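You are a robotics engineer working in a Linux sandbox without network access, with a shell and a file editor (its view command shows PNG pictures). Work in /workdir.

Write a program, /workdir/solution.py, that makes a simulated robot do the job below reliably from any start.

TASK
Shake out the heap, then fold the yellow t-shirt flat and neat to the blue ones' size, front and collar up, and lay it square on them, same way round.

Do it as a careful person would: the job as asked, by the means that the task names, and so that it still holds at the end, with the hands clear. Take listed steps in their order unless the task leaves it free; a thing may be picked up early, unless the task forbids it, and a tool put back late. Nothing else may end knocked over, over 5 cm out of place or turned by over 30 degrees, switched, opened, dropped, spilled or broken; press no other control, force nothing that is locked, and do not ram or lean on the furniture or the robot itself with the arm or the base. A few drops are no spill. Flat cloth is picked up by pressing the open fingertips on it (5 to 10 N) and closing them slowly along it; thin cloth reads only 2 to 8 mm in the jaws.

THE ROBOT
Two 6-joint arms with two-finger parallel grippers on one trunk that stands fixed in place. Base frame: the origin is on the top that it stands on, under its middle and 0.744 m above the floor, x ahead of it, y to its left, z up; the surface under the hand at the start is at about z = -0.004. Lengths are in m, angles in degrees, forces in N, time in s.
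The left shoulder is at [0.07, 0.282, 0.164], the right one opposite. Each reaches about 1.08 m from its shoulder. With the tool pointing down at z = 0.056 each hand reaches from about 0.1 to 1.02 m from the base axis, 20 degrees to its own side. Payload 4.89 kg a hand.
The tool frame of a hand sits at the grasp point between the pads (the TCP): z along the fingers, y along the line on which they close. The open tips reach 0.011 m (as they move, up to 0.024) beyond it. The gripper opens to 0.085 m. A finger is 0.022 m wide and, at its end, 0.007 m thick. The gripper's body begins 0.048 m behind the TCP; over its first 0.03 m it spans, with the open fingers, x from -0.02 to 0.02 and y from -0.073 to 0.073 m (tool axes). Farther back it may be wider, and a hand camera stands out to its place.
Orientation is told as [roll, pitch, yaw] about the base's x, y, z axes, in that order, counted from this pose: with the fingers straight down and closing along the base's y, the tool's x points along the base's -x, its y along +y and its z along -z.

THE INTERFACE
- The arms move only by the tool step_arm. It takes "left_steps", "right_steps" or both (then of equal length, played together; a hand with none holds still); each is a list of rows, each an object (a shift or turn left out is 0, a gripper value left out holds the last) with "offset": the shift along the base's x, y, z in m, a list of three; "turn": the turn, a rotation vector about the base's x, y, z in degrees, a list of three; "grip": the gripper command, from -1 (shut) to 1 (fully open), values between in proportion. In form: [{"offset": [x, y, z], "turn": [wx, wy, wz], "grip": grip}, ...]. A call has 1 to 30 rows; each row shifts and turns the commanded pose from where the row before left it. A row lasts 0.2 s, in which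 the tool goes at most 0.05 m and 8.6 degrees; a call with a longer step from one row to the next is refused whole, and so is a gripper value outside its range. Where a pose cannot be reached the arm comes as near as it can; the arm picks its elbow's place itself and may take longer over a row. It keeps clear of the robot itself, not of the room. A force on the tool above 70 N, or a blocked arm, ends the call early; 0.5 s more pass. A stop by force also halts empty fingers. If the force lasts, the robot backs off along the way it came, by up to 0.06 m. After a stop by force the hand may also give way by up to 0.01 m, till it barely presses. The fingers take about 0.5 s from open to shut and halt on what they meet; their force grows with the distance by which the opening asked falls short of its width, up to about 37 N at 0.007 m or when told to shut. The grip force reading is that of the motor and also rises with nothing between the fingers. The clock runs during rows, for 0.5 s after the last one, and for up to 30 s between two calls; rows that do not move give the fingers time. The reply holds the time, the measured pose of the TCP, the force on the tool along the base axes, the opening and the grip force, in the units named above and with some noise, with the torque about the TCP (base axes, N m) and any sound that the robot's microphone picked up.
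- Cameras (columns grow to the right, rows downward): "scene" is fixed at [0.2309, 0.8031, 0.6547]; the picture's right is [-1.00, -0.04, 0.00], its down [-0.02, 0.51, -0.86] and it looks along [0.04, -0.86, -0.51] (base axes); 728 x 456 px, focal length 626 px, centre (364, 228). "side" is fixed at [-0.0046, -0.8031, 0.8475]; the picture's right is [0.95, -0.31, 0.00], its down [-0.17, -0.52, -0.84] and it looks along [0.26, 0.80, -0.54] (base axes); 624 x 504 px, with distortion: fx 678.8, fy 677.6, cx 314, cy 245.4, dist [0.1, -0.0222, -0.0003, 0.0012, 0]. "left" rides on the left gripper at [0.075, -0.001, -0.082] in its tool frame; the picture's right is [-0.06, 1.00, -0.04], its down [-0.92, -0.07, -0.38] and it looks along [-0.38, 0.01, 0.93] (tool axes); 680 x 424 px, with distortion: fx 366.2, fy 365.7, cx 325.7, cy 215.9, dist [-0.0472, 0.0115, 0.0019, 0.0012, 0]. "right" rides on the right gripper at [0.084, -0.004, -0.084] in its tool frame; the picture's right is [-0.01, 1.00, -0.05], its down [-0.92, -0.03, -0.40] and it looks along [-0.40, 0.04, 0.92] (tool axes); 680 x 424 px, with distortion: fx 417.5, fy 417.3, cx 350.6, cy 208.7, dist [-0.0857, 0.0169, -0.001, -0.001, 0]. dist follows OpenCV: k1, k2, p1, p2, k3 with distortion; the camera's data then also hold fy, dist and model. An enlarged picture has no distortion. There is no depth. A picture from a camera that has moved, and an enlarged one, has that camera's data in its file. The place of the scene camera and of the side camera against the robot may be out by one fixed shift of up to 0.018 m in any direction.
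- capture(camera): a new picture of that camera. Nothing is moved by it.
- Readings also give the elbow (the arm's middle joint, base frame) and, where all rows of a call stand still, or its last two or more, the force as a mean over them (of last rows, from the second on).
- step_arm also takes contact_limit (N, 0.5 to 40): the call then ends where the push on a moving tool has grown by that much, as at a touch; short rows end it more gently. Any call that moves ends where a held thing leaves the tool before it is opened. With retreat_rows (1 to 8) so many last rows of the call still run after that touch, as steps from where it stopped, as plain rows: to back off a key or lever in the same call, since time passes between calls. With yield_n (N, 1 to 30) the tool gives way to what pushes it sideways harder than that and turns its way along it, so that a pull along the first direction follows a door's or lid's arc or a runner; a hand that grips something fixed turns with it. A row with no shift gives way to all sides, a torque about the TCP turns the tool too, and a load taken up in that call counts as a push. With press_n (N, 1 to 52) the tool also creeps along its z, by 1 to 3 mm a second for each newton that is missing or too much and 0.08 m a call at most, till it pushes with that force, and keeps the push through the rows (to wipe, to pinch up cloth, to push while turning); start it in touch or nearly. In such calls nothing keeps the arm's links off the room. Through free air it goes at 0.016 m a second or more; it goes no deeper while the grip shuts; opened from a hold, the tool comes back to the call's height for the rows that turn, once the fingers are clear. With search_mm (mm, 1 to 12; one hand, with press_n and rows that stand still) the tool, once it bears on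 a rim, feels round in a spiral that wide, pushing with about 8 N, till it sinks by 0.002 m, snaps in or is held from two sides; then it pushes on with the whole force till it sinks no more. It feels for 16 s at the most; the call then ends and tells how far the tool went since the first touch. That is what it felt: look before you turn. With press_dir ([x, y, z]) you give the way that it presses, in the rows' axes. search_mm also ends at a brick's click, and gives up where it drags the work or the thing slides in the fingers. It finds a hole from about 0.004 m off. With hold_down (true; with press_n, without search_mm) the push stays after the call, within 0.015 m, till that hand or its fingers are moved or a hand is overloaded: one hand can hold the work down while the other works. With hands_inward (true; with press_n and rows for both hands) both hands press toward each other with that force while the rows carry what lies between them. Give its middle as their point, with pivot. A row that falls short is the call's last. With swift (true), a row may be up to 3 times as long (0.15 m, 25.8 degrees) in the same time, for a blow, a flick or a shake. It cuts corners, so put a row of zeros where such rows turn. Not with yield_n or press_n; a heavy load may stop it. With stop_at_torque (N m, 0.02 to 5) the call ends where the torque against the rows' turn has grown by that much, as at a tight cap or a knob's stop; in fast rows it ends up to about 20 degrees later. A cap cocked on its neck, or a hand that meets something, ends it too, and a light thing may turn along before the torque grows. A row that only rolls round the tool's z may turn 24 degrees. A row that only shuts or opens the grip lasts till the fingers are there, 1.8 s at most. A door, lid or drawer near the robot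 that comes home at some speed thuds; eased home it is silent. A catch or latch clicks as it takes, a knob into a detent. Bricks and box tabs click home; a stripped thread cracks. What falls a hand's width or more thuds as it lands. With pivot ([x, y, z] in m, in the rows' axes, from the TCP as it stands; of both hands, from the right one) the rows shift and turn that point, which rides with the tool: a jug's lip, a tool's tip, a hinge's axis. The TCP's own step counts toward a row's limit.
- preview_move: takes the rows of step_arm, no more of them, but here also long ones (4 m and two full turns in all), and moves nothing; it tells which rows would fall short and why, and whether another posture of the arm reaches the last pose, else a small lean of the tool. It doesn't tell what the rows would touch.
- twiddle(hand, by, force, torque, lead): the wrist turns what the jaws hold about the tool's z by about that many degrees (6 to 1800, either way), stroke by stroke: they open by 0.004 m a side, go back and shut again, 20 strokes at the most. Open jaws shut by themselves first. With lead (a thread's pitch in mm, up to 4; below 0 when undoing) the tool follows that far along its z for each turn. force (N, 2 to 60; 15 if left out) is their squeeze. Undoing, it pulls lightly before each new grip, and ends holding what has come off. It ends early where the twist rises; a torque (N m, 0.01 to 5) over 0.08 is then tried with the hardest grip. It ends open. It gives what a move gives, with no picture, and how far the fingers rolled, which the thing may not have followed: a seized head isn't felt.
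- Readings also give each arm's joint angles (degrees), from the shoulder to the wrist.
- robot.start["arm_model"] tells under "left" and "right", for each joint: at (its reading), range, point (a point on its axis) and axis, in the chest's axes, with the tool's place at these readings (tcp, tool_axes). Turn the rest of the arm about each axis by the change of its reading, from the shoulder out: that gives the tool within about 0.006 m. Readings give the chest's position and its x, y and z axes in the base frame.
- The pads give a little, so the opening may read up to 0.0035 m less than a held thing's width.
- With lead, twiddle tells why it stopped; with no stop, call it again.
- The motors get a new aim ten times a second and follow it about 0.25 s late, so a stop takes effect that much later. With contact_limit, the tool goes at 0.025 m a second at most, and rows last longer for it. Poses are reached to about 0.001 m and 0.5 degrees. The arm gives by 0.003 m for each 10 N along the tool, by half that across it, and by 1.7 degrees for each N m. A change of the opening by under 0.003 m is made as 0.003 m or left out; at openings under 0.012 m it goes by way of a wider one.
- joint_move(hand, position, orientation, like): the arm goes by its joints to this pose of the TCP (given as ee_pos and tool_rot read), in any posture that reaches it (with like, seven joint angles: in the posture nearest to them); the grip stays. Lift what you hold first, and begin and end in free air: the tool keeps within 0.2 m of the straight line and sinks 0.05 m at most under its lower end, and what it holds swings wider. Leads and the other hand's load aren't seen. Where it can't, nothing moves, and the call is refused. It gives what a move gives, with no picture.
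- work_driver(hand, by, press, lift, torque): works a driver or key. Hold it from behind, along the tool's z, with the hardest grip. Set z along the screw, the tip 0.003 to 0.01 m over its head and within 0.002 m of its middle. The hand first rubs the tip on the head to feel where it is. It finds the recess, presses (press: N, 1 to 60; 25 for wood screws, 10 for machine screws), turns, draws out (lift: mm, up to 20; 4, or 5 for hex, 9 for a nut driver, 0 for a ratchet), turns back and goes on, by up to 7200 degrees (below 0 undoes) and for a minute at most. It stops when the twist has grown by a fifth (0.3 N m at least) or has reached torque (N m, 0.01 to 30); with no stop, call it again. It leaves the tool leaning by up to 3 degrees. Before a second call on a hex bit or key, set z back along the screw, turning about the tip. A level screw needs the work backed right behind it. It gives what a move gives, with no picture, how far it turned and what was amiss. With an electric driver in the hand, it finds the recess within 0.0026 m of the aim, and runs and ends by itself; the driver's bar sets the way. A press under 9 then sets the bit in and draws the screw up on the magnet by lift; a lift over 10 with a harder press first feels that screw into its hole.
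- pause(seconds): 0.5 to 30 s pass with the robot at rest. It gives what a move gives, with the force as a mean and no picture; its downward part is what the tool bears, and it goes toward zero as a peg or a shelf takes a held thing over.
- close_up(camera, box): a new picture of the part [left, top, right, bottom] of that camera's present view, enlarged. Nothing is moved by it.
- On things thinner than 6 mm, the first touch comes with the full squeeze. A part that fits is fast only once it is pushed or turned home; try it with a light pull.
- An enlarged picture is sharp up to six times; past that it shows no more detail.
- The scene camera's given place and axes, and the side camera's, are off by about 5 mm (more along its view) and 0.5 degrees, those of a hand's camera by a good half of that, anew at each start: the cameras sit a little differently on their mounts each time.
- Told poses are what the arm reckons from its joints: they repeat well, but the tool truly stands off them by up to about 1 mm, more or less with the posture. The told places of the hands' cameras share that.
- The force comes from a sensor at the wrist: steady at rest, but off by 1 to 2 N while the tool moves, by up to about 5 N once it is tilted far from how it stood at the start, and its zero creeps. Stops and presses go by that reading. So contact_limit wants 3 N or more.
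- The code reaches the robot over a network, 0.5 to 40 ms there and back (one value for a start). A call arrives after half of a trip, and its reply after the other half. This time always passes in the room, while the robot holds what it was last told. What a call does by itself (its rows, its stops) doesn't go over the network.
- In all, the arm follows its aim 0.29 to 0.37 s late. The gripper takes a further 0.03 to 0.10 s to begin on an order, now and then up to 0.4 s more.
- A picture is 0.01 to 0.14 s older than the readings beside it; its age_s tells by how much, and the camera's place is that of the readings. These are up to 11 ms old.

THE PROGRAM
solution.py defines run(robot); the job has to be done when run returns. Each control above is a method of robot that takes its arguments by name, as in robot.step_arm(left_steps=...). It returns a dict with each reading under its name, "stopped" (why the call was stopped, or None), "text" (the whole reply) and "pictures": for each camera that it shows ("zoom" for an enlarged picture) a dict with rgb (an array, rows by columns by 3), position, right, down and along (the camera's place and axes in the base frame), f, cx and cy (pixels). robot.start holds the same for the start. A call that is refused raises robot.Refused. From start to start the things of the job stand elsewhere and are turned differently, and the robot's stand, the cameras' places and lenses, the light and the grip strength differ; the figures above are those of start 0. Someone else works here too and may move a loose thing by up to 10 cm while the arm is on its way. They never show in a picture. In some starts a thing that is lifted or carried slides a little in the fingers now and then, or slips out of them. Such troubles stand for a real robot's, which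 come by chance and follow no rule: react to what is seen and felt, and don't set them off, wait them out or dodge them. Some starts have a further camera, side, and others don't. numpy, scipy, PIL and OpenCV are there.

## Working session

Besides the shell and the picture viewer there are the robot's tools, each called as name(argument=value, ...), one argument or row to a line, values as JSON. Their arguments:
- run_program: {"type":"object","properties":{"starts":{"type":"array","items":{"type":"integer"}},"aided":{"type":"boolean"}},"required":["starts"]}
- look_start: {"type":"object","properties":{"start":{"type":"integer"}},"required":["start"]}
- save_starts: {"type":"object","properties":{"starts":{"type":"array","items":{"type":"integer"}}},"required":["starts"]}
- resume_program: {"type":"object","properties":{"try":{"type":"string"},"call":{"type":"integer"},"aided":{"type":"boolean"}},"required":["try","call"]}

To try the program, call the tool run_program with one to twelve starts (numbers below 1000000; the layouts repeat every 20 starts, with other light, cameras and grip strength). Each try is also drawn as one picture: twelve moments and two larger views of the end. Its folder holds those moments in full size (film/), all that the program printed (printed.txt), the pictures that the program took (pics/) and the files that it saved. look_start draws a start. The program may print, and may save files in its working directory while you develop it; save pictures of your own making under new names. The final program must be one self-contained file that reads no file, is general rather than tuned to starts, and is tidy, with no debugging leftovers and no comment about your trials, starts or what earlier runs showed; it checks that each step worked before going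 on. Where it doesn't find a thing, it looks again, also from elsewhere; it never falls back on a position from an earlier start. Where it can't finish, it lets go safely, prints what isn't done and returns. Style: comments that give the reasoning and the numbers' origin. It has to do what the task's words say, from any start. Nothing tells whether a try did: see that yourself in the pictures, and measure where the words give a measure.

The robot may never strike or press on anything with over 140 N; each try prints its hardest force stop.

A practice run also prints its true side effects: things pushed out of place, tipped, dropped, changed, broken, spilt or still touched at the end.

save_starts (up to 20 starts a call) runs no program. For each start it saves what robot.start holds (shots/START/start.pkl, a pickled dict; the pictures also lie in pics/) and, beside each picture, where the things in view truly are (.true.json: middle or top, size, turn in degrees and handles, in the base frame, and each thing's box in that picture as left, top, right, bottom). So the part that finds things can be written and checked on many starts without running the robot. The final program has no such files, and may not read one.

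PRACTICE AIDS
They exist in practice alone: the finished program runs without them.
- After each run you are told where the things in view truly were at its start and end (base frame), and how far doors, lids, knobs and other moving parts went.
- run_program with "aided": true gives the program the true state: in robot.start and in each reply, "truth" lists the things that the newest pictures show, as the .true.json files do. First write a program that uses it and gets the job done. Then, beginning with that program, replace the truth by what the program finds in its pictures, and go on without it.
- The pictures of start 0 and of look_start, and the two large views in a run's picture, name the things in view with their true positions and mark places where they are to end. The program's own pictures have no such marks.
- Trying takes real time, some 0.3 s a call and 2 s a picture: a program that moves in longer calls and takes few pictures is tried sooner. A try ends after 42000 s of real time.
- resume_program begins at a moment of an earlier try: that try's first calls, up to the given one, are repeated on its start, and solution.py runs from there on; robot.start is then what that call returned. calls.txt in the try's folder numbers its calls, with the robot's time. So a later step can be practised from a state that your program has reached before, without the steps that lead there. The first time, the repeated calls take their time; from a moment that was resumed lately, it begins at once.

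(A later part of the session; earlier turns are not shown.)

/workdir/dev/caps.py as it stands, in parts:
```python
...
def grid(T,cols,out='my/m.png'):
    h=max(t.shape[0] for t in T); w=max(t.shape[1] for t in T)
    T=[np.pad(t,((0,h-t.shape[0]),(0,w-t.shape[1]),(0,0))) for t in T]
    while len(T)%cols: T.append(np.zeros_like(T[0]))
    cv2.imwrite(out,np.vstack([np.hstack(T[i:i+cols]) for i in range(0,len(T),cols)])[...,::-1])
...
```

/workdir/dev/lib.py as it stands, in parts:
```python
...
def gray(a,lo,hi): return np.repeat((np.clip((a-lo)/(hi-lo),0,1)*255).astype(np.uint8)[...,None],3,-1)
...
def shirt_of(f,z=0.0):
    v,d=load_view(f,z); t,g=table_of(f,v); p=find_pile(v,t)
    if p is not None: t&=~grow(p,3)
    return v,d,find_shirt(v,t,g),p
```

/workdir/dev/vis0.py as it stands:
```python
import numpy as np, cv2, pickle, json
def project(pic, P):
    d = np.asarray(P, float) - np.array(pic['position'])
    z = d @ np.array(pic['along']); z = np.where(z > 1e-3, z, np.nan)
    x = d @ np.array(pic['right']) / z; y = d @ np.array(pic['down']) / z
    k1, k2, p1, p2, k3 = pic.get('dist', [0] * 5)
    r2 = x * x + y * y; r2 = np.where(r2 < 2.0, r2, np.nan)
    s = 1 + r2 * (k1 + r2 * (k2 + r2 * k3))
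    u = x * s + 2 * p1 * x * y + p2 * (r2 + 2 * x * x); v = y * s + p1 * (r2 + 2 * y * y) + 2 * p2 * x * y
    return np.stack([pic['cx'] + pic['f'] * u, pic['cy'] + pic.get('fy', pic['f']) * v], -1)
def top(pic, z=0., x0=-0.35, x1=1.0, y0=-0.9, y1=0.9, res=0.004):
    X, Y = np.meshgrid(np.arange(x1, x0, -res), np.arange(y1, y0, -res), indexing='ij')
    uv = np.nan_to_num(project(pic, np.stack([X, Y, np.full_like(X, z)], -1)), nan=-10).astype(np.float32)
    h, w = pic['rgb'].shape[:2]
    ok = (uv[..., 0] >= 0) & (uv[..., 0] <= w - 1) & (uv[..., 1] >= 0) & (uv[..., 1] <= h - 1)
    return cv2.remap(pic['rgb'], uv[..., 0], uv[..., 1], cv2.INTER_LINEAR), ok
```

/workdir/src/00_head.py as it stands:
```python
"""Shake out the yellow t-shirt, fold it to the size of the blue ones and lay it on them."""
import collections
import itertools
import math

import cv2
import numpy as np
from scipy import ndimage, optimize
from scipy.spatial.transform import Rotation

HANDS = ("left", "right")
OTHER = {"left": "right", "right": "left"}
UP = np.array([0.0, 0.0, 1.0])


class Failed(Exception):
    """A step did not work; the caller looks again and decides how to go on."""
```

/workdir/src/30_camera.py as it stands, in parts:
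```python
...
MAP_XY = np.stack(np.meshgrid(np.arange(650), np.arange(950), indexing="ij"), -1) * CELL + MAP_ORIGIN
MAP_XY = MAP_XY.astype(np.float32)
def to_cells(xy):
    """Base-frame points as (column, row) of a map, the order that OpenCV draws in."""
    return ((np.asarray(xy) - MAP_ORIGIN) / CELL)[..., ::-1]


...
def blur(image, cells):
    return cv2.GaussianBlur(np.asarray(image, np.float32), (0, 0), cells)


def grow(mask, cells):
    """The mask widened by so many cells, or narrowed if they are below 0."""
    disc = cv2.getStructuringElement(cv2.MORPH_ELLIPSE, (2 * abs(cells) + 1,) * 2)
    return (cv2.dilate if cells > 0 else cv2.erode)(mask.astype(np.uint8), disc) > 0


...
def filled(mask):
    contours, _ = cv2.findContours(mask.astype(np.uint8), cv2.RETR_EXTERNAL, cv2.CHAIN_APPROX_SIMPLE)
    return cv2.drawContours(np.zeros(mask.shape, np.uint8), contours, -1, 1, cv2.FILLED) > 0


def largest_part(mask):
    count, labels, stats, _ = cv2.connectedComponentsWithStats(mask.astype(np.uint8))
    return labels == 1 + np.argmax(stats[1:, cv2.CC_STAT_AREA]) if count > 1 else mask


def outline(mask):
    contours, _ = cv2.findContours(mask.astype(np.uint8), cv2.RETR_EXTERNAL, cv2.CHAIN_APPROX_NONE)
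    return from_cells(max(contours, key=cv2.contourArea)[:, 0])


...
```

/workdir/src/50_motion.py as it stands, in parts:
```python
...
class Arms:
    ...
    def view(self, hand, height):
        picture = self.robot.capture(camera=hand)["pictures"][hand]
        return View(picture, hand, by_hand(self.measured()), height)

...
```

```bash
cd /workdir && cat src/50_motion.py src/55_plan.py src/60_hands.py src/65_tracks.py
```

```text
# ---------------------------------------------------------------------------- moving
# Both hands' poses go together as a "stance", an array of 2 by 6, left first.
PLAIN_ROW = (0.048, 8.3)  # m and degrees a row, just inside step_arm's limits
TRAVEL_ROW = (0.1, 20.0)  # in swift calls
GIVE = 0.00033  # m that the arm yields for each N along the tool


def grip_for(opening):
    return float(np.clip(2 * opening / FULL_OPEN - 1, -1, 1))


def blend(stances, row=PLAIN_ROW):
    """The stances after each row on the straight ways from one given stance to the next."""
    out = []
    for a, b in zip(stances[:-1], stances[1:]):
        change = np.asarray(b) - a
        rows = max(np.linalg.norm(change[..., :3], axis=-1).max() / row[0],
                   np.linalg.norm(change[..., 3:], axis=-1).max() * 1.15 / row[1])
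        count = max(1, math.ceil(rows - 1e-6))
        out += [a + change * k / count for k in range(1, count + 1)]
    return np.array(out)


def by_hand(stances):
    return {hand: np.asarray(stances)[..., i, :] for i, hand in enumerate(HANDS)}


class Arms:
    """Drives both arms and keeps track of the stance that they were told to take."""

    def __init__(self, robot):
        self.robot, self.reading = robot, robot.start
        self.stance = np.zeros((2, 6))
        self.stance = self.measured()
        self.cameras = {}  # each camera's place and the middle of its free view, in the tool frame
        for hand, now in by_hand(self.stance).items():
            picture, axes = robot.start["pictures"][hand], tool_axes(now)
            # The fingers cover the picture's lower corners, so aim a little above its middle.
            middle = unit(np.array(picture["along"]) - 0.1 * np.array(picture["down"]))
            self.cameras[hand] = (picture["position"] - now[:3]) @ axes, middle @ axes

    def measured(self):
        stance = []
        for hand, told in by_hand(self.stance).items():
            turned = Rotation.from_euler("xyz", self.reading[hand + "_tool_rot"], degrees=True)
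            wrist = turned.apply(UP)
            lean = unit(wrist[:2]) * math.degrees(math.acos(min(1.0, wrist[2])))
            upright = Rotation.from_rotvec([lean[1], -lean[0], 0], degrees=True) * turned
            yaw = told[3] + wrap(upright.as_rotvec(degrees=True)[2] - told[3])
            stance.append([*self.reading[hand + "_ee_pos"], yaw, *lean])
        return np.array(stance)

    def force(self, hand):
        return np.array(self.reading[hand + "_ft_force"], float)

    def opening(self, hand):
        return self.reading[hand + "_opening"]

    def rows(self, stances):
        rows = {}
        for hand, path in by_hand([self.stance, *stances]).items():
            axes = tool_axes(path)
            turns = Rotation.from_matrix(axes[1:] @ axes[:-1].transpose(0, 2, 1)).as_rotvec(degrees=True)
            rows[hand + "_steps"] = [{"offset": offset.tolist(), "turn": turn.tolist()}
                                     for offset, turn in zip(np.diff(path[:, :3], axis=0), turns)]
        return rows

    def play(self, stances, openings=None, hands=HANDS, **options):
        """One row for each stance. Raises Failed if the arms were stopped or fell short."""
        for first in range(0, len(stances), 30):
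            part = stances[first:first + 30]
            rows = self.rows(part)
            for hand, opening in (openings or {}).items():
                for row, width in zip(rows[hand + "_steps"], np.atleast_1d(opening)):
                    row["grip"] = grip_for(width)
            self.reading = self.robot.step_arm(**{h + "_steps": rows[h + "_steps"] for h in hands}, **options)
            self.stance = np.array(part[-1])
            short = "out of reach" in self.reading["text"]
            if self.reading["stopped"] or short:
                self.stance = self.measured()
                if short or "contact_limit" not in options:
                    raise Failed(self.reading["stopped"] or "a pose was out of reach")
                return

    def view(self, hand, height):
        picture = self.robot.capture(camera=hand)["pictures"][hand]
        return View(picture, hand, by_hand(self.measured()), height)

    def look_pose(self, hand, eye, target, yaw):
        """The pose that puts the hand's camera at eye, with target in the middle of its free view."""
        place, middle = self.cameras[hand]
        wanted = unit(np.append(target, 0.0) - eye)
        result = pose((0, 0), 0, yaw)
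        for _ in range(6):
            miss = np.degrees(np.cross(tool_axes(result) @ middle, wanted))
            result[4:] += [miss[1], -miss[0]]
        result[:3] = eye - tool_axes(result) @ place
        return result


def find_route(room, start, goal, floor):
    """Stances that lead from start to goal clear of everything. A hand that changes its place
    crosses over with its TCP at the height floor or above, if it has room to rise."""
    travels = np.abs(goal - start)[:, [0, 1, 3]].max(1) > 0.005
    needed = min(0.004, room.clearance(by_hand([start, goal])).min() - 0.002)

    def free(a, b):
        return room.is_free([a, b], needed)

    def raised(stance):
        high = np.array(stance)
        high[travels, 2] = np.maximum(high[travels, 2], floor)
        return high

    # Two trees of ways grow at random from both ends until a straight move joins them.
    trees = [[[raised(end) if free(end, raised(end)) else end]] for end in (start, goal)]
    random = np.random.default_rng(0)
    way = [trees[0][0][0], trees[1][0][0]]
    way = way if free(*way) else None
    for attempt in range(1500):
        if way:
            break
        tree, other_tree = trees[attempt % 2], trees[1 - attempt % 2]
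        branch = tree[random.integers(len(tree)) * (random.random() < 0.7)]
        shift = (other_tree[0][0] - branch[-1]) * random.choice([0, 0, 0.3, 0.6, 1], (2, 1))
        shift += random.normal(size=(2, 6)) * [0.1, 0.1, 0.1, 20, 6, 6] * min(1, attempt / 60) * random.random((2, 1))
        stance = branch[-1] + shift
        stance[:, 2] = np.maximum(stance[:, 2], floor)
        if free(branch[-1], stance):
            tree.append(branch + [stance])
            nearest = sorted(other_tree, key=lambda other: len(blend([stance, other[-1]])))[:2]
            way = next((tree[-1] + other[::-1] for other in [other_tree[0], *nearest] if free(stance, other[-1])), None)
            way = way and way[::-1 if attempt % 2 else 1]
    if not way:
        raise Failed("the arms have no free way to their next place")
    route, i = [start, way[0]], 0
    while i < len(way) - 1:
        i = next(j for j in range(len(way) - 1, i, -1) if j == i + 1 or free(way[i], way[j]))
        route.append(way[i])
    return [start] + [b for a, b in zip(route, route[1:] + [goal]) if np.abs(b - a).max() > 1e-6]


# ---------------------------------------------------------------------------- planning a move with cloth
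# A "track" lists the poses of one pair of fingertips during a move: open on the cloth, shut,
# along the way, and where they let go. The planner picks the hand for each track, which way
# round it grips, and how much more it has to lean at each step to stay clear. It adds a pose
# drawn back from the cloth at both ends.
EXTRA_LEANS = np.vstack([size * direction(np.arange(count) * 360 / count)
                         for size, count in ((0, 1), (10, 8), (21, 12), (33, 16), (46, 16))])
LEAN_COSTS = (EXTRA_LEANS ** 2).sum(1) / 26 ** 2
LEAN_CHANGES = ((EXTRA_LEANS[:, None] - EXTRA_LEANS) ** 2).sum(-1) / 40 ** 2
MARGIN = 0.006  # kept at a track's poses, so that the ways between them are clear too
SHUT_REACH = tip_reach(0.0)
Plan = collections.namedtuple("Plan", "cost hands stances")
Step = collections.namedtuple("Step", "costs poses balls")  # each by extra lean


def from_tips(tips):
    """TCP poses that bring the shut fingertips, with their lowest corner, to these poses."""
    poses = np.array(tips, float).reshape(-1, 6)
    axes = tool_axes(poses)
    poses[:, :3] -= SHUT_REACH * axes[..., 2]
    poses[:, 2] += 0.011 * np.abs(axes[:, 2, 0]) + 0.008 * np.abs(axes[:, 2, 1])
    return poses.reshape(np.shape(tips))


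def steps_of(room, hand, track, turn, pinches):
    """The Steps of a track with the grip turned so far, or None if one of them can't be taken."""
    track = np.vstack([track[:1 if pinches else 0], track, track[-1:]])
    tips = np.tile(track, (len(EXTRA_LEANS), 1, 1))
    tips[..., 3] += turn
    ahead = direction(tips[..., 3])
    tips[..., 4:] += EXTRA_LEANS[:, None, :1] * ahead + EXTRA_LEANS[:, None, 1:] * perp(ahead)
    poses = from_tips(tips)
    for end in (0, -1) if pinches else (-1,):
        poses[:, end, :3] += 0.02 * UP - 0.04 * tool_axes(poses[:, end])[..., 2]
    steps = []
    # The lean stays the same from coming down to shutting, and from letting go to drawing back.
    for part in np.split(poses, range(3 if pinches else 1, len(track) - 1), axis=1):
        balls, gaps = room.arm_clearance(hand, part.reshape(-1, 6))
        usable = (gaps.reshape(part.shape[:2]) >= MARGIN) & (np.linalg.norm(part[..., 4:], axis=-1) < 66)
        costs = np.where(usable.all(1), LEAN_COSTS * part.shape[1], np.inf)
        if pinches and not steps:  # both fingers have to meet the table, so it may only lean sideways
            costs[np.abs(EXTRA_LEANS[:, 1]) > 1] = np.inf
        if np.isinf(costs.min()):
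            return None
        steps.append(Step(costs, part, balls.reshape(*part.shape[:2], -1, 3)))
    return steps


def pair_up(room, left_steps, right_steps, limit):
    """Cheap leans that keep the arms apart, found step by step: (cost, stances), or None."""
    total, stances, before = 0.0, [], None
    for left, right in zip(left_steps, right_steps):
        costs = left.costs[:, None] + right.costs
        changes = LEAN_CHANGES[before[0]][:, None] + LEAN_CHANGES[before[1]] if before else 0.0
        order = np.argsort(np.where(total + costs < limit, costs + changes, np.inf), axis=None)
        order = order[:(total + costs < limit).sum()]

        def apart():
            for batch in np.split(order, [1, 40, 250, 800]):
                i, j = np.unravel_index(batch, costs.shape)
                clear = arms_gap(left.balls[i], right.balls[j]).min(1) >= MARGIN
                yield from list(zip(i[clear], j[clear]))[:16:2]

        for before in apart():
            part = np.stack([left.poses[before[0]], right.poses[before[1]]], 1)
            if not stances or room.is_free([stances[-1], part[0]]):
                break
        else:
            return None
        total += costs[before]
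        stances += list(part)
    return total, np.array(stances)


def resting_poses(room, hand, now):
    """Where an idle hand may wait, the nearest first."""
    poses = np.array([pose(BASE[hand][:2] + radius * direction(a), z, a) for radius in (0.3, 0.4, 0.5)
                      for a in range(-90, 91, 20) for z in (0.25, 0.4, 0.55)])
    poses = np.vstack([poses, now]) if now[2] > 0.15 else poses
    poses = poses[room.arm_clearance(hand, poses)[1] >= MARGIN]
    return poses[np.argsort(np.linalg.norm(poses[:, :3] - now[:3], axis=1))]


def with_idle_hand(room, hand, poses, stance, gap=0.08):
    """Stances for one hand's poses, with the other hand waiting well out of the way; or None."""
    idle = OTHER[hand]
    way = blend([poses[0], *poses], (0.05, 15.0))
    balls = arm_balls(hand, way)[0]
    for rest in resting_poses(room, idle, by_hand(stance)[idle]):
        rest_balls = arm_balls(idle, rest)[0]
        over_cloth = np.linalg.norm(rest_balls[0, FRONT, None, :2] - way[:, :2], axis=-1).min() < 0.2
        if not over_cloth and arms_gap(balls, rest_balls).min() >= MARGIN and \
                ball_gap(balls, BALL_RADII, rest_balls[:, FRONT], BALL_RADII[FRONT]).min() >= gap:
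            return np.array([[p if h == hand else rest for h in HANDS] for p in poses])
    return None


def plan_tracks(room, tracks, stance, holders=None, limit=np.inf):
    """The cheapest Plan under the limit, or None. With holders, these hands grip the cloth already."""
    best = None
    for hands in [holders] if holders else itertools.permutations(HANDS, len(tracks)):
        ways = {}
        for hand, track in zip(hands, np.array(tracks)):
            if holders:
                turns = [180.0 * round((by_hand(stance)[hand][3] - track[0, 3]) / 180)]
            else:
                middle = 180.0 * math.floor((heading(track[0, :2] - BASE[hand][:2]) - track[:, 3].mean()) / 180)
                turns = [middle, middle + 180] if all(ways.values()) else []
            ways[hand] = list(filter(None, (steps_of(room, hand, track, turn, not holders) for turn in turns)))
        for chosen in itertools.product(*(ways[hand] for hand in HANDS if hand in ways)):
            cost = sum(step.costs.min() for steps in chosen for step in steps)
            if cost >= limit:
                continue
            if len(chosen) == 2:
                cost, stances = pair_up(room, *chosen, limit) or (np.inf, None)
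            else:
                poses = np.vstack([step.poses[step.costs.argmin()] for step in chosen[0]])
                stances = with_idle_hand(room, hands[0], poses, stance)
            if stances is not None and (len(chosen) == 2 or room.is_free(stances)):
                best, limit = Plan(cost, tuple(hands), stances), cost
    return best


# ---------------------------------------------------------------------------- handling cloth

def backed_off(stance, hands, back, up=0.0):
    """The stance with these hands drawn back along their fingers, and raised."""
    stance = np.array(stance)
    for i, hand in enumerate(HANDS):
        if hand in hands:
            stance[i, :3] += up * UP - back * tool_axes(stance[i])[:, 2]
    return stance


class Hands(Arms):
    """The moves that all steps are made of."""

    room = None

    def travel(self, goal, floor=0.16, openings=None):
        route = find_route(self.room, self.stance, goal, self.room.table_z + floor)
        # Swift rows cut corners, so each corner is given twice, which makes a row of rest.
        self.play(blend([route[0], *np.repeat(route[1:-1], 2, 0), route[-1]], TRAVEL_ROW), openings, swift=True)

    def follow(self, stances, row=PLAIN_ROW, openings=None):
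        swift = {"swift": True} if row[0] > PLAIN_ROW[0] or row[1] > PLAIN_ROW[1] else {}
        self.play(blend([self.stance, *stances], row), openings, **swift)

    def set_fingers(self, hands, opening):
        self.play([self.stance], {hand: opening for hand in hands})

    def pinch(self, plan, floor=0.11):
        """The inner finger holds the cloth still while the outer one sweeps its rim up. For that
        the hand moves inward by half of what the fingers close."""
        above, at, shut = plan.stances[:3]
        wide = {hand: 2 * np.linalg.norm(by_hand(shut - at)[hand][:2]) + 0.004 for hand in plan.hands}
        self.travel(above, floor, wide)
        self.follow([backed_off(at, plan.hands, 0.0, up) for up in (0.025, 0.008, 0.0)])
        shares = np.array([0.3, 0.6, 1.0, 1.0])
        self.play([at + (shut - at) * share for share in shares], {h: wide[h] * (1 - shares) for h in plan.hands})

    def let_go(self, plan, opening=0.025):
        self.set_fingers(plan.hands, opening)
        self.follow(plan.stances[-1:])


# ---------------------------------------------------------------------------- the fingertips' tracks
# A Hold is a place on the cloth's rim, the direction out of the cloth there, and how much cloth
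# goes into the jaws.
Hold = collections.namedtuple("Hold", "rim out bite")


def held_point(hold):
    return hold.rim - (hold.bite - 0.002) * hold.out


def pinch_poses(hold, table_z):
    """Open with the outer finger 2 cm off the cloth, then shut. 2 mm under the top make 5 to 10 N."""
    yaw, opening = heading(hold.out) - 90, hold.bite + 0.02
    return [pose(held_point(hold) + (opening / 2 - 0.002) * hold.out, table_z - 0.002, yaw),
            pose(held_point(hold), table_z - 0.001, yaw)]


def fold_track(hold, point, inward, table_z, thickness):
    """Carries the rim in a low arc over a fold that is to run through point, and leans the
    fingers over so that the cloth in them falls the right way."""
    radius = (point - held_point(hold)) @ inward
    foot = held_point(hold) + radius * inward
    track = pinch_poses(hold, table_z)
    landing = 1 - 0.6 * thickness / radius  # the round of the fold takes up some cloth
    for ahead, up, lean in ((-0.6, 0.55, 0), (0.1, 0.75, 15), (0.7 * landing, 0.4, 35), (landing, 0, 45)):
        track.append(pose(foot + ahead * radius * inward, table_z + thickness + up * radius, track[0][3], lean * inward))
    return np.array(track)


def stacking_tracks(holds, hanging, edge, up, table_z):
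    """Lifts the folded shirt by its collar end and lays it down over the pile's edge. The first
    hold ends on the left of up. The fold hangs a little down the pile's side and is drawn up
    over it as the hands swing forward, which keeps the shirt taut."""
    points = np.array([held_point(hold) for hold in holds])
    across, start = (points[0] - points[1]) / 2, points.mean(0)
    turn = wrap(heading(perp(up)) - heading(across))
    top = table_z + PILE_HEIGHT
    tracks = []
    for hold, side in zip(holds, (1, -1)):
        track = pinch_poses(hold, table_z)

        def add(middle, z, share=1.0, lean=0.0):
            offset = side * np.linalg.norm(across) * direction(heading(across) + share * turn)
            track.append(pose(middle + offset, z, track[0][3] + share * turn, lean * up))

        add(start - 0.3 * hanging * hold.out, table_z + hanging, 0.0)
        add(0.6 * start + 0.4 * edge, top + hanging + 0.04, 0.5)
        add(edge - 0.02 * up, top + hanging + 0.03)
        for angle, short, lean in ((2, 0.02, 5), (35, 0.018, 25), (62, 0.01, 40), (85, 0.0, 50)):
            add(edge + (hanging - short) * direction(angle)[1] * up, top + (hanging - short) * direction(angle)[0], lean=lean)
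        tracks.append(track)
    return np.array(tracks)
```

```bash
cd /workdir && cat dev/proxy.py dev/lib.py dev/r45.py dev/e7.py dev/t9.py dev/t11.py dev/lg.sh
```

```text
import os, pickle, time
def start_no(): return int(os.getcwd().split('start')[-1].split('_')[0])
class Proxy:
    def __init__(s, r):
        s.r = r; s.start = r.start; s.Refused = r.Refused; s.t0 = time.time(); s.n = 0; s.f = open('log.txt', 'w'); s.last = r.start; s.tag = ''
        s.truth = {}; s.note(r.start)
        pickle.dump(r.start, open('start.pkl', 'wb'))
    def note(s, r):
        tr = r.get('truth') or []
        for t in tr:
            if 'yellow' in t['name']: s.truth['shirt'] = t
        bl = sorted([t for t in tr if 'blue' in t['name']], key=lambda t: -t['top_z'])
        if bl: s.truth['pile'] = bl[0]
    def log(s, *a): print(f'[{time.time()-s.t0:5.0f} {s.last["time_s"]:6.1f} #{s.n}]', *a, flush=True, file=s.f)
    def step_arm(s, **kw):
        r = s.last = s.r.step_arm(**kw); s.n += 1
        n = len(kw.get('left_steps') or kw.get('right_steps'))
        extra = [l for l in r['text'].split('\n') if not l.startswith(('time_s', 'left_', 'right_', 'chest', 'left joints', 'right joints'))]
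        s.log(f'  {n}r', *[f'{k}={v}' for k, v in kw.items() if 'steps' not in k], *[f"{h[0]}:{r[h+'_ee_pos']} F{r[h+'_ft_force']} o{r[h+'_opening']*1000:.1f}".replace(', ', ',') for h in HANDS], *extra)
        return r
    def preview_move(s, **kw):
        s.n += 1; return s.r.preview_move(**kw)
    def pause(s, **kw):
        s.n += 1; s.last = s.r.pause(**kw); return s.last
    def capture(s, camera):
        r = s.r.capture(camera=camera); s.n += 1; s.note(r)
        with open(f'cap_{s.n:03d}_{camera}_{s.tag}.pkl', 'wb') as f: pickle.dump({'pic': r['pictures'][camera], 'truth': r.get('truth'), 'last': {k: v for k, v in s.last.items() if k != 'pictures'}}, f)
        t = s.truth.get('shirt')
        s.log('  cap', camera, s.tag, *([t['own_corners'], t['neck'], t['lies_open'], t['top_z']] if t and r.get('truth') else []))
        return r
    def snap(s, tag, *cams):
        old, s.tag = s.tag, tag
        for c in cams or ('scene', 'side'):
            if c in s.start['pictures'] or c in HANDS or not s.start['pictures']: s.capture(c)
        s.tag = old
import glob, pickle, json, sys, time, os
for _f in sorted(glob.glob('/workdir/src/*.py')):
    exec(compile(open(_f).read(), _f, 'exec'))
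sys.path.insert(0,'/workdir/dev')
from caps import grid
np.set_printoptions(precision=3, suppress=True, linewidth=200)
def pose_from(p, rpy):
    R = Rotation.from_euler('xyz', rpy, degrees=True); z = R.apply(UP)
    lean = unit(z[:2]) * math.degrees(math.acos(min(1, z[2])))
    rest = Rotation.from_rotvec([-lean[1], lean[0], 0], degrees=True).inv() * R
    return pose(p, p[2], rest.as_rotvec(degrees=True)[2], lean)
def poses_of(r): return {h: pose_from(r[h+'_ee_pos'], r[h+'_tool_rot']) for h in HANDS}
WALLS=[(-10,.709),(14,.621),(7.5,.741),(14.5,.669),(11,.629),(-2.5,.739),(-5.5,.703),(4,.729),(32,.563),(4.5,.703),(-2,.725),(9,.737),(8,.707),(-4.5,.739),(0,.663),(-8,.715),(-12.5,.663),(-10,.721),(3,.711),(-5,.651)]
import re
def start_of(f): return int(re.search(r'start(\d+)',f)[1])
def load_view(f, z=0.0):
    d=pickle.load(open(f,'rb')); hand='left' if '_left_' in f else 'right'
    return View(d['pic'],hand,poses_of(d['last']),z), d
def crop(im, box=(0.05,0.75,-0.2,0.6)):
    (c0,r0),(c1,r1)=np.round(to_cells([[box[0],box[2]],[box[1],box[3]]])).astype(int); return im[r0:r1,c0:c1]
def gray(a,lo,hi): return np.repeat((np.clip((a-lo)/(hi-lo),0,1)*255).astype(np.uint8)[...,None],3,-1)
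def table_of(f,v):
    a,dist=WALLS[start_of(f)%20]; n=direction(a)
    t=(MAP_XY@n<dist-0.012)&(MAP_XY[...,0]>-0.06)&(MAP_XY[...,1]>-0.55)&(np.linalg.norm(MAP_XY,axis=-1)>0.07)
    for h in HANDS: t&=np.abs(MAP_XY-BASE[h][:2]).max(-1)>0.108
    e=find_table_edge([v],[a+90])
    if e[2]>0.05: t&=MAP_XY@e[0]<e[1]-0.012
    return t&v.seen,perp(n)
def shirt_of(f,z=0.0):
    v,d=load_view(f,z); t,g=table_of(f,v); p=find_pile(v,t)
    if p is not None: t&=~grow(p,3)
    return v,d,find_shirt(v,t,g),p
def look_at(b, robot, target, tag):
    c = []
    for h in HANDS:
        for z in (0.62, 0.54):
            for dx, dy in itertools.product((-0.15, 0, 0.15), repeat=2):
                c.append((math.hypot(dx, dy) + 0.7 - z, h, b.look_pose(h, np.array([target[0] + dx, target[1] + dy, z]), np.array(target), heading(b.room.wall_normal))))
    for _, h, p in sorted(c, key=lambda a: a[0]):
        if b.room.arm_clearance(h, p)[1][0] > 0.01:
            s = with_idle_hand(b.room, h, [p], b.stance, 0.15)
            if s is not None: break
    b.travel(s[0], 0.12, {h: 0.085}); robot.tag = tag; v = b.view(h, ZT + 0.006); return v
def setup(robot):
    robot = Proxy(robot); st = pickle.load(open('/workdir/shots/5/start.pkl', 'rb'))
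    robot.last = robot.pause(seconds=0.5); robot.start = dict(robot.last, pictures={h: robot.capture(h)['pictures'][h] for h in HANDS}); robot.start['pictures'].update(scene=1, side=1)
    b = Hands(robot); b.room = Room(direction(-2.5), 0.739); b.room.table_z = ZT
    return robot, b
ZT = -0.0035

def shirt_mask(v):
    t = v.seen & (MAP_XY @ direction(-2.5) < 0.725) & (MAP_XY[..., 0] > 0.1) & (np.abs(MAP_XY[..., 1]) < 0.55) & (np.abs(MAP_XY - BASE['left'][:2]).max(-1) > 0.108)
    p = find_pile(v, t)
    return find_shirt(v, t if p is None else t & ~grow(p, 3), direction(87.5))
def rim_from(mask, p, d):
    s = np.arange(0, 0.35, 0.001); ins = sample(mask.astype(np.float32), p + s[:, None] * d) > 0.5
    return p + s[ins].max() * d

def do_fold(b, robot, tr, tag):
    plan = plan_tracks(b.room, tr, b.stance); robot.log(tag, plan.cost, plan.hands, np.round(plan.stances[[1, -2]].reshape(2, 12), 3).tolist())
    b.pinch(plan); robot.snap(tag + 'shut', 'left', 'right')
    b.follow(plan.stances[3:-1], (0.04, 12)); robot.snap(tag + 'over', 'left', 'right', 'side')
    b.let_go(plan)
    return shirt_mask(look_at(b, robot, C, tag + 'done'))
PILE = Parcel(np.array([0.468, -0.169]), direction(6.5), 0.214, 0.18)
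def do_transfer(b, robot, tr):
    plan = plan_tracks(b.room, tr, b.stance); robot.log('t', plan.cost, plan.hands, np.round(plan.stances[[1, -2]].reshape(2, 12), 3).tolist())
    b.pinch(plan); robot.snap('tshut', 'left', 'right')
    b.follow([*plan.stances[3:6], plan.stances[5]], (0.048, 12)); robot.snap('thang', 'side', 'left', 'right')
    b.follow(plan.stances[6:8], (0.03, 8.3)); robot.snap('tmid', 'side', 'left', 'right')
    b.follow(plan.stances[8:-1], (0.03, 8.3)); robot.snap('tover', 'side', 'left', 'right'); b.let_go(plan, 0.03)
    look_at(b, robot, PILE.middle, 'tdone'); robot.snap('end', 'side', 'scene')
C = (0.42, 0.2)
VAR = int(os.getcwd().split('/')[-1][:3]) % 2 if 'runs' in os.getcwd() else 0
def half_tracks(m, S):
    u = -S.up
    return [fold_track(Hold(rim_from(m, S.middle + s * 0.066 * perp(u), u), u, 0.028), S.middle + 0.008 * u, -u, ZT, 0.022) for s in (1, -1)]
def tr_tracks(m, P):
    H = []
    for s in (-1, 1):
        rim = rim_from(m, P.middle + s * 0.066 * perp(P.up), P.up)
        H.append(Hold(rim, P.up, (rim - P.middle) @ P.up - (P.length / 2 - 0.055)))
    return stacking_tracks(H, P.length - 0.055, PILE.middle - P.length / 2 * PILE.up, PILE.up, ZT)
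def run(robot):
    robot, b = setup(robot)
    m = shirt_mask(look_at(b, robot, C, 'sdone'))
    S = fit_parcel(m, direction(100)); robot.log(S)
    m = do_fold(b, robot, half_tracks(m, S), 'h')
    P = fit_parcel(m, S.up); robot.log(P)
    do_transfer(b, robot, tr_tracks(m, P))
exec(open('/workdir/dev/lib.py').read())
T=[]; R=int(sys.argv[2]); sc=float(sys.argv[3])
for f in sys.argv[4:]:
    t=time.time(); v,d,m,p=shirt_of(f)
    im=v.rgb.copy()
    if m is None: print(f,None); continue
    c,r=np.clip(to_cells(MAP_XY[m].mean(0)).astype(int),R,None)
    im=cv2.resize(im[r-R:r+R,c-R:c+R],None,fx=sc,fy=sc,interpolation=cv2.INTER_CUBIC)
    o=((to_cells(outline(m))-[c-R,r-R]+.5)*sc-.5).round().astype(np.int32)
    for q in o[::2]: cv2.circle(im,tuple(q.tolist()),0,(255,0,255))
    cv2.putText(im,re.sub(r'.*start|\.pkl|cap_','',f),(2,12),0,0.4,(255,255,255)); T.append(im)
print(time.time()-t)
grid(T,int(sys.argv[1]))
exec(open('/workdir/dev/lib.py').read())
T=[]
for f,c in [('runs/011_start45/*sdone',(0.43,0.1)),('runs/010_start45/*hdone',(0.45,0.08)),('runs/005_start5/*right_line',(0.42,0.18)),('runs/005_start5/*right_lay1',(0.5,0.08)),('runs/006_start16/*005_left_survey',(0.17,0.1))]:
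    f=glob.glob(f+'.pkl')[0]; v,d=load_view(f); C=v.colours(); t,g=table_of(f,v)
    along=lambda a: np.dstack(np.gradient(a))@np.float32(g)
    L=blur(C[...,0],0.9); e=along(L); e1=e-blur(e,3); e2=along(e); e3=e2-blur(e2,2.5)
    out=[v.rgb]
    for x in (e1,e3):
        s=np.percentile(blur(np.abs(x),4)[grow(t,-4)],25)
        out+=[gray(x/s,-8,8),gray(blur(np.minimum(np.abs(x)/s,3.5),2.5),1,3.5)]
    med=np.median(C[t],0)
    out+=[gray(blur(C[...,1],1)-med[1],-.1,.1),gray(blur(C[...,2],1)-med[2],-.25,.25)]
    T+=[cv2.resize(crop(x,(c[0]-.18,c[0]+.18,c[1]-.2,c[1]+.2)),None,fx=1.4,fy=1.4) for x in out]
grid(T,7)
grep "cap left\|cap right tdone\|[0-9]r \|Parcel" $1/log.txt | sed 's/the right forearm.*//; s/hardest press.*//; s/np.float64//g' | cut -c1-${2:-200}
```

```bash
cd /workdir && python3 dev/t11.py; cat dev/caps.py dev/maps.py; ls runs/*/cap_*left*.pkl runs/*/cap_*right*.pkl | sed 's/.*_\(left\|right\)_//' | sort | uniq -c | sort -rn | head -50; nproc; free -g; df -h /workdir
```

```text
import sys, glob, pickle, re, numpy as np, cv2
sys.path.insert(0,'/workdir/dev')
from vis0 import project
def tile(f, w, marks=True):
    d=pickle.load(open(f,'rb')); im=d['pic']['rgb'].copy()
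    if marks:
      for t in d.get('truth') or []:
        if 'own_corners' in t:
            for p,c in zip(t['own_corners']+[t['neck']],[(255,0,0),(255,0,255),(0,255,0),(0,255,255),(0,0,255)]):
                uv=project(d['pic'],p)
                if np.isfinite(uv).all(): cv2.circle(im,tuple(int(v) for v in uv),4,c,1)
    im=cv2.resize(im,(w,int(w*im.shape[0]/im.shape[1])),interpolation=cv2.INTER_AREA if w<im.shape[1] else cv2.INTER_CUBIC)
    h=int(w*0.624); out=np.zeros((h,w,3),np.uint8)
    if im.shape[0]>h+2: im=cv2.resize(im,(int(w*h/im.shape[0]),h))
    out[:im.shape[0],:im.shape[1]]=im[:h]
    cv2.putText(out,re.sub(r'.*runs/|\.pkl|cap_','',f),(3,14),0,0.5,(255,0,0),1)
    return out
def grid(T,cols,out='my/m.png'):
    h=max(t.shape[0] for t in T); w=max(t.shape[1] for t in T)
    T=[np.pad(t,((0,h-t.shape[0]),(0,w-t.shape[1]),(0,0))) for t in T]
    while len(T)%cols: T.append(np.zeros_like(T[0]))
    cv2.imwrite(out,np.vstack([np.hstack(T[i:i+cols]) for i in range(0,len(T),cols)])[...,::-1])
if __name__=='__main__':
    grid([tile(f,int(sys.argv[2])) for f in sys.argv[3:]],int(sys.argv[1]))
exec(open('/workdir/dev/lib.py').read())
import re
def load_view(f, z=0.0):
    d=pickle.load(open(f,'rb')); hand='left' if '_left_' in f else 'right'
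    return View(d['pic'],hand,poses_of(d['last']),z), d
def maptile(f, box=(0.1,0.75,-0.1,0.6), s=2, z=0.0):
    v,d=load_view(f,z)
    im=v.rgb.copy(); im[~v.seen]//=2
    (c0,r0),(c1,r1)=np.round(to_cells([[box[0],box[2]],[box[1],box[3]]])).astype(int)
    im=cv2.resize(im[r0:r1,c0:c1],None,fx=s,fy=s,interpolation=cv2.INTER_CUBIC)
    P=lambda p: tuple(np.round((to_cells(p[:2])-[c0,r0]+0.5)*s-0.5).astype(int).tolist())
    for x in np.arange(-0.3,1,0.1):
        for y in np.arange(-0.9,0.9,0.1): cv2.drawMarker(im,P([x,y]),(255,255,255),cv2.MARKER_CROSS,5)
        cv2.putText(im,f'{x:.1f}',(0,P([x,0])[1]+4),0,0.4,(0,0,0))
    for y in np.arange(-0.9,0.9,0.1): cv2.putText(im,f'{y:.1f}',(P([0,y])[0]-10,im.shape[0]-3),0,0.4,(0,0,0))
    for t in d.get('truth') or []:
        if 'own_corners' in t:
            for p,c in zip(t['own_corners']+[t['neck']],[(255,0,0),(255,0,255),(0,255,0),(0,255,255),(0,0,255)]): cv2.circle(im,P(p),4,c,1)
    cv2.putText(im,re.sub(r'.*runs/|\.pkl|cap_','',f),(30,14),0,0.5,(255,0,0),1)
    return im
if __name__=='__main__':
    box=[float(x) for x in sys.argv[3].split(',')]
    grid([maptile(f,box,float(sys.argv[2])) for f in sys.argv[4:]],int(sys.argv[1]))
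     96 survey.pkl
     48 shut.pkl
     48 down.pkl
     24 lay2.pkl
     24 lay1.pkl
     12 line.pkl
     10 hshut.pkl
     10 hover.pkl
     10 .pkl
      6 tshut.pkl
      6 tover.pkl
      6 top.pkl
      6 thang.pkl
      5 hdone.pkl
      4 s1shut.pkl
      4 s1over.pkl
      4 s-1shut.pkl
      4 s-1over.pkl
      4 rshut.pkl
      4 rover.pkl
      4 lshut.pkl
      4 lover.pkl
      4 hemshut.pkl
      3 tdone.pkl
      2 tmid.pkl
      2 shshut.pkl
      2 s1done.pkl
      2 s-1done.pkl
      2 rdone.pkl
      2 ldone.pkl
      2 hemdone.pkl
      2 flatdone.pkl
      1 shdone.pkl
      1 sdone.pkl
      1 runs/004_start9/cap_006_right.pkl
      1 runs/004_start9/cap_003_right.pkl
      1 runs/004_start9/cap_002_right.pkl
      1 runs/004_start9/cap_001_left.pkl
      1 runs/004_start5/cap_009_left.pkl
      1 runs/004_start5/cap_002_right.pkl
      1 runs/004_start5/cap_001_left.pkl
      1 runs/004_start15/cap_006_right.pkl
      1 runs/004_start15/cap_003_right.pkl
      1 runs/004_start15/cap_002_right.pkl
      1 runs/004_start15/cap_001_left.pkl
      1 runs/004_start13/cap_006_right.pkl
      1 runs/004_start13/cap_003_right.pkl
      1 runs/004_start13/cap_002_right.pkl
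      1 runs/004_start13/cap_001_left.pkl
      1 runs/003_start0/cap_008_left.pkl
2
               total        used        free      shared  buff/cache   available
Mem:               3           0           3           0           0           3
Swap:              0           0           0
Filesystem      Size  Used Avail Use% Mounted on
/dev/vda        252G  2.5G   79G   3% /
```

View /workdir/my/m.png

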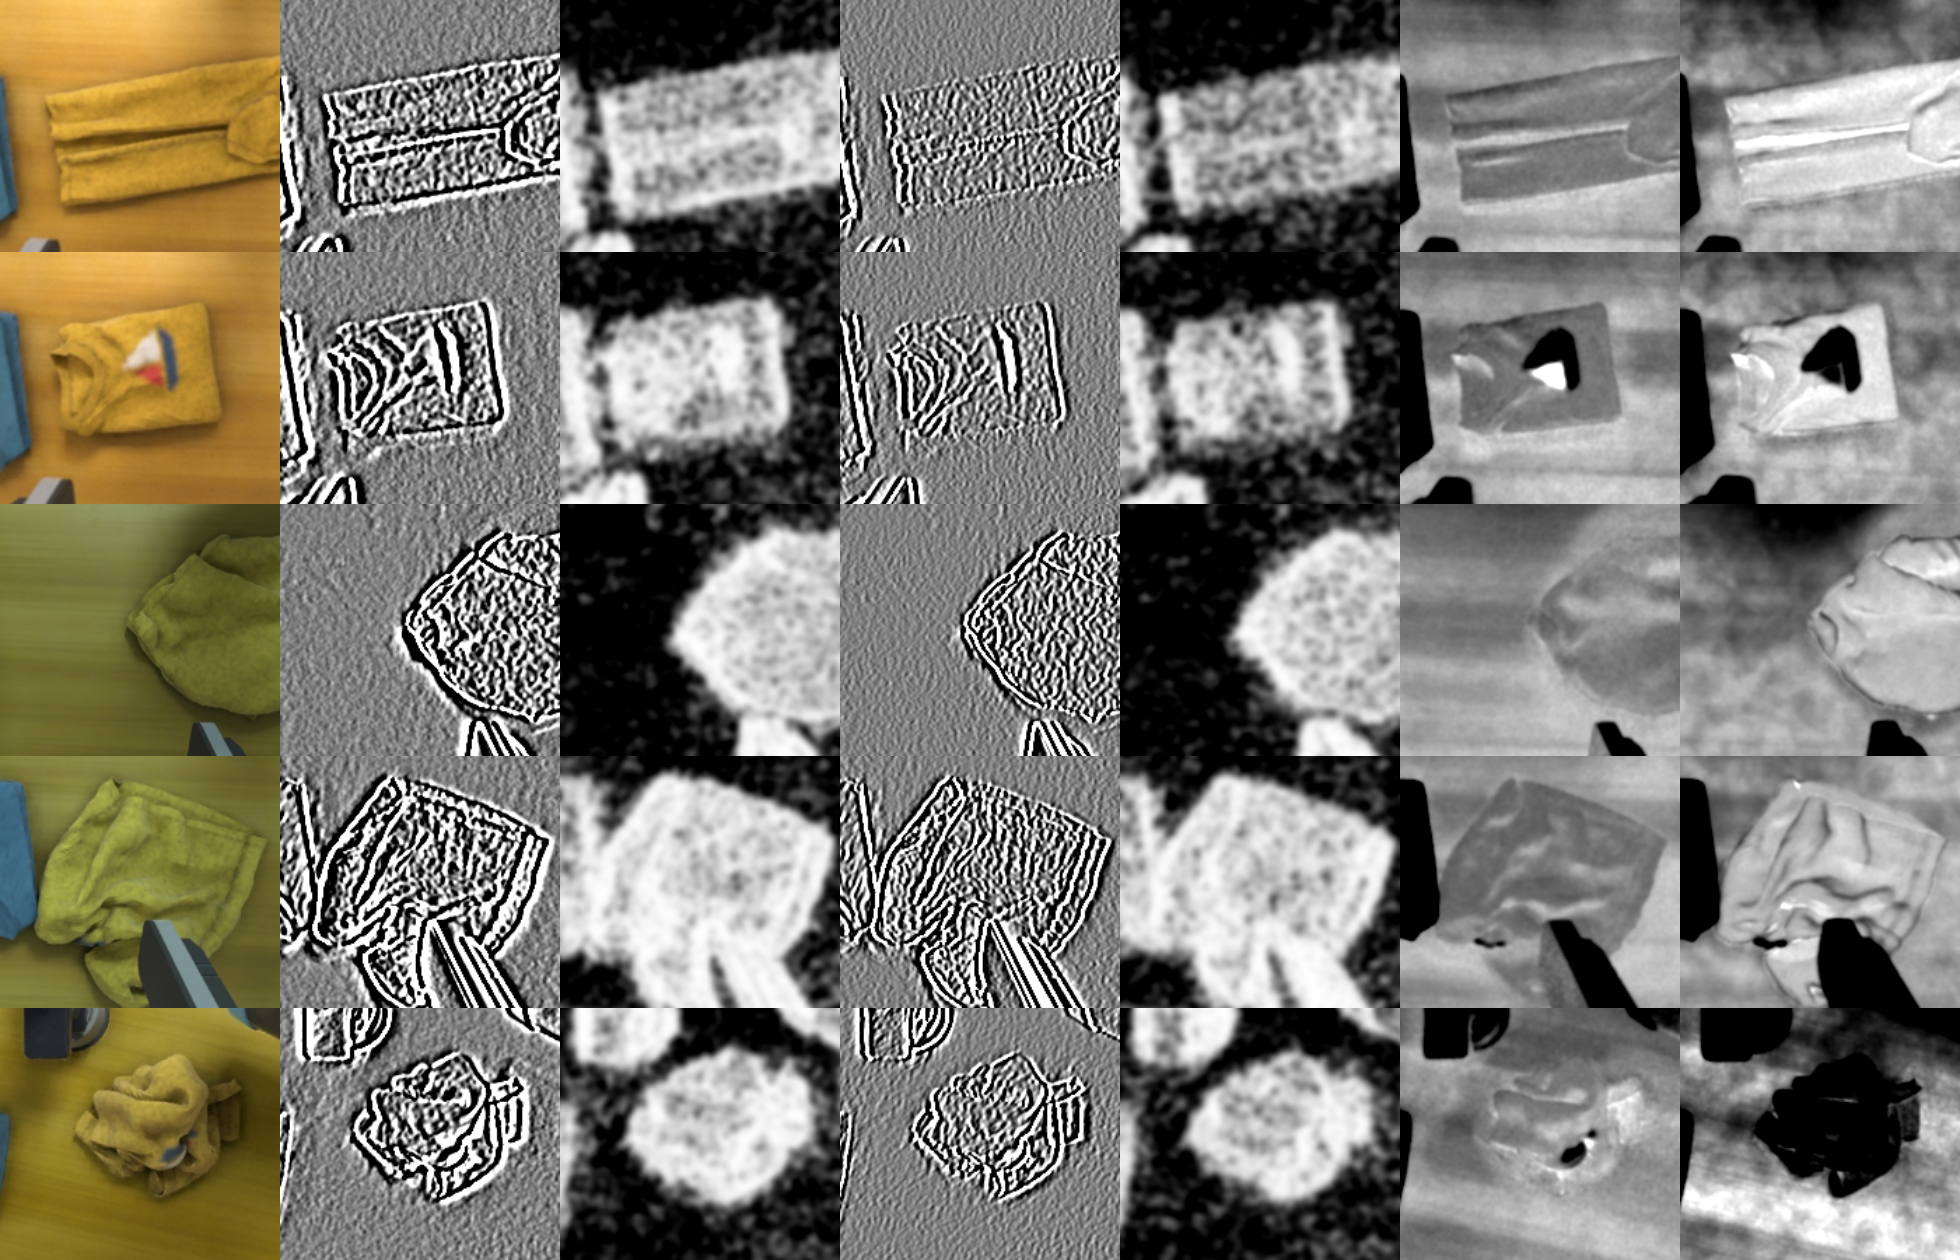

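View /workdir/start0/pics/000_side.png

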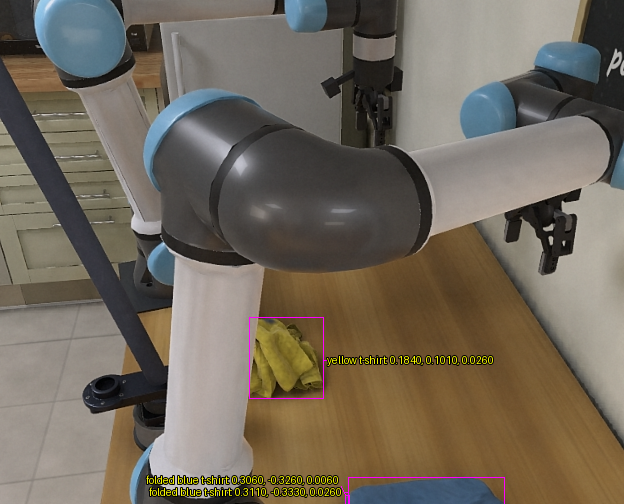

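```bash
cd /workdir && cp src/44_shirt.py dev/old44.py && cat > src/44_shirt.py <<'EOF'


# ---------------------------------------------------------------------------- finding the shirt

def local_mean(values, mask, cells):
    """Round each cell, the mean of the values that lie in the mask."""
    return (blur(values * mask, cells) + 1e-4 * values[mask].mean()) / (blur(mask, cells) + 1e-4)


def rough_patch(view, table, grain):
    """The wood may have the shirt's own colour, but it is smooth along its grain, and cloth is not.
    Gives the roughest patch on the table, which reaches about 1 cm beyond the cloth."""
    bend = blur(view.rgb[..., :2].mean(-1), 0.9)
    for _ in range(2):
        bend = np.dstack(np.gradient(bend)) @ np.float32(grain)
    bend, inner = np.abs(bend - blur(bend, 2.5)), grow(table, -2)
    bend /= np.percentile(blur(bend, 4)[inner], 25)  # now 1 stands for the camera's noise
    rough = (local_mean(np.minimum(bend, 3.5), inner, 2.5) > 1.9) & table
    count, labels = cv2.connectedComponents(grow(grow(filled(rough), -5), 5).astype(np.uint8))
    return (labels > 0) & (labels == np.bincount(labels[(labels > 0) & (bend > 4)], minlength=count).argmax())


def spread(votes, relief, region):
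    """Evens the votes out within the region, but hardly across steps in the relief. This is a
    least-squares problem on the net of neighbouring cells."""
    number, count = np.cumsum(region).reshape(region.shape) - 1, region.sum()
    links = sparse.csr_array((count, count))
    for one, other in ((np.s_[1:], np.s_[:-1]), (np.s_[:, 1:], np.s_[:, :-1])):
        both = region[one] & region[other]
        weights = np.exp(-np.linalg.norm(relief[one][both] - relief[other][both], axis=1))
        links += sparse.csr_array((weights + 1e-5, (number[one][both], number[other][both])), (count, count))
    result = np.full(region.shape, -1.0)
    system = sparse.csgraph.laplacian(links + links.T) + sparse.diags_array(np.abs(votes[region]) + 1e-6)
    result[region] = sparse.linalg.spsolve(system.tocsc(), votes[region])
    return result


def find_shirt(view, table, grain):
    """The mask of the shirt within the part of the table that is in sight, or None."""
    if table.sum() < 8000:
        return None
    rough = rough_patch(view, table, grain)
    core, ring = grow(rough, -8), grow(rough, 12) & ~grow(rough, 2) & table
    if core.sum() < 500 or ring.sum() < 500:
        return None
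    colours = blur(view.colours(), 0.8)
    light, hues = colours[..., 0], colours[..., 1:]
    plain = core & (np.abs(hues - np.median(hues[core], 0)).max(-1) < 0.25)  # not the print
    wood = np.dstack([local_mean(hues[..., i], ring, 10) for i in range(2)])
    cloth = np.dstack([local_mean(hues[..., i], plain, 20) for i in range(2)])
    scatter = np.cov((hues - wood)[ring].T) + np.cov((hues - cloth)[plain].T) + np.diag([0.005, 0.03]) ** 2
    whiten = np.linalg.cholesky(np.linalg.inv(scatter)).astype(np.float32)
    step = (cloth - wood) @ whiten
    score = (((hues - (cloth + wood) / 2) @ whiten) * step).sum(-1)
    votes = P1 * np.clip(score, -P2, P2) + P3 * core - P3 * ~grow(rough, 2)
    relief = np.dstack([P4 * light, P5 * hues @ whiten])
    region = grow(rough, 12) & ~grow(core, -4) & table
    DBG.update(rough=rough, score=score)
    shirt = (spread(votes, relief, region) > 0) | grow(core, -4)
    return largest_part(grow(grow(filled(shirt), -2), 2))
P1, P2, P3, P4, P5 = 0.01, 6, 0.05, 60, 2
DBG = {}
EOF
sed -i 's/from scipy import ndimage, optimize/from scipy import ndimage, optimize, sparse/' src/00_head.py
cat > dev/t9.py <<'EOF'
exec(open('/workdir/dev/lib.py').read())
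T=[]; R=int(sys.argv[2]); sc=float(sys.argv[3])
for f in sys.argv[4:]:
    t=time.time(); v,d,m,p=shirt_of(f)
    if m is None: print(f,None); continue
    c,r=np.clip(to_cells(MAP_XY[m].mean(0)).astype(int),R,None)
    for im in [v.rgb.copy()]+([gray(DBG['score'],-4,4)] if os.environ.get('S') else []):
      im=cv2.resize(im[r-R:r+R,c-R:c+R],None,fx=sc,fy=sc,interpolation=cv2.INTER_CUBIC)
      for mm,col,st in ((m,(255,0,255),2),(DBG['rough'],(0,255,255),5)):
        o=((to_cells(outline(mm))-[c-R,r-R]+.5)*sc-.5).round().astype(np.int32)
        for q in o[::st]: cv2.circle(im,tuple(q.tolist()),0,col)
      cv2.putText(im,re.sub(r'.*start|\.pkl|cap_','',f),(2,12),0,0.4,(255,255,255)); T.append(im)
print(time.time()-t)
grid(T,int(sys.argv[1]))
EOF
S=1 python3 dev/t9.py 4 125 1.8 runs/011*/*sdone.pkl runs/010*/*hdone.pkl runs/005_start5/*right_line.pkl runs/005_start5/*right_lay1.pkl runs/006_start16/*005_left_survey.pkl runs/009*/*hdone.pkl
```

```text
0.3784205913543701
```

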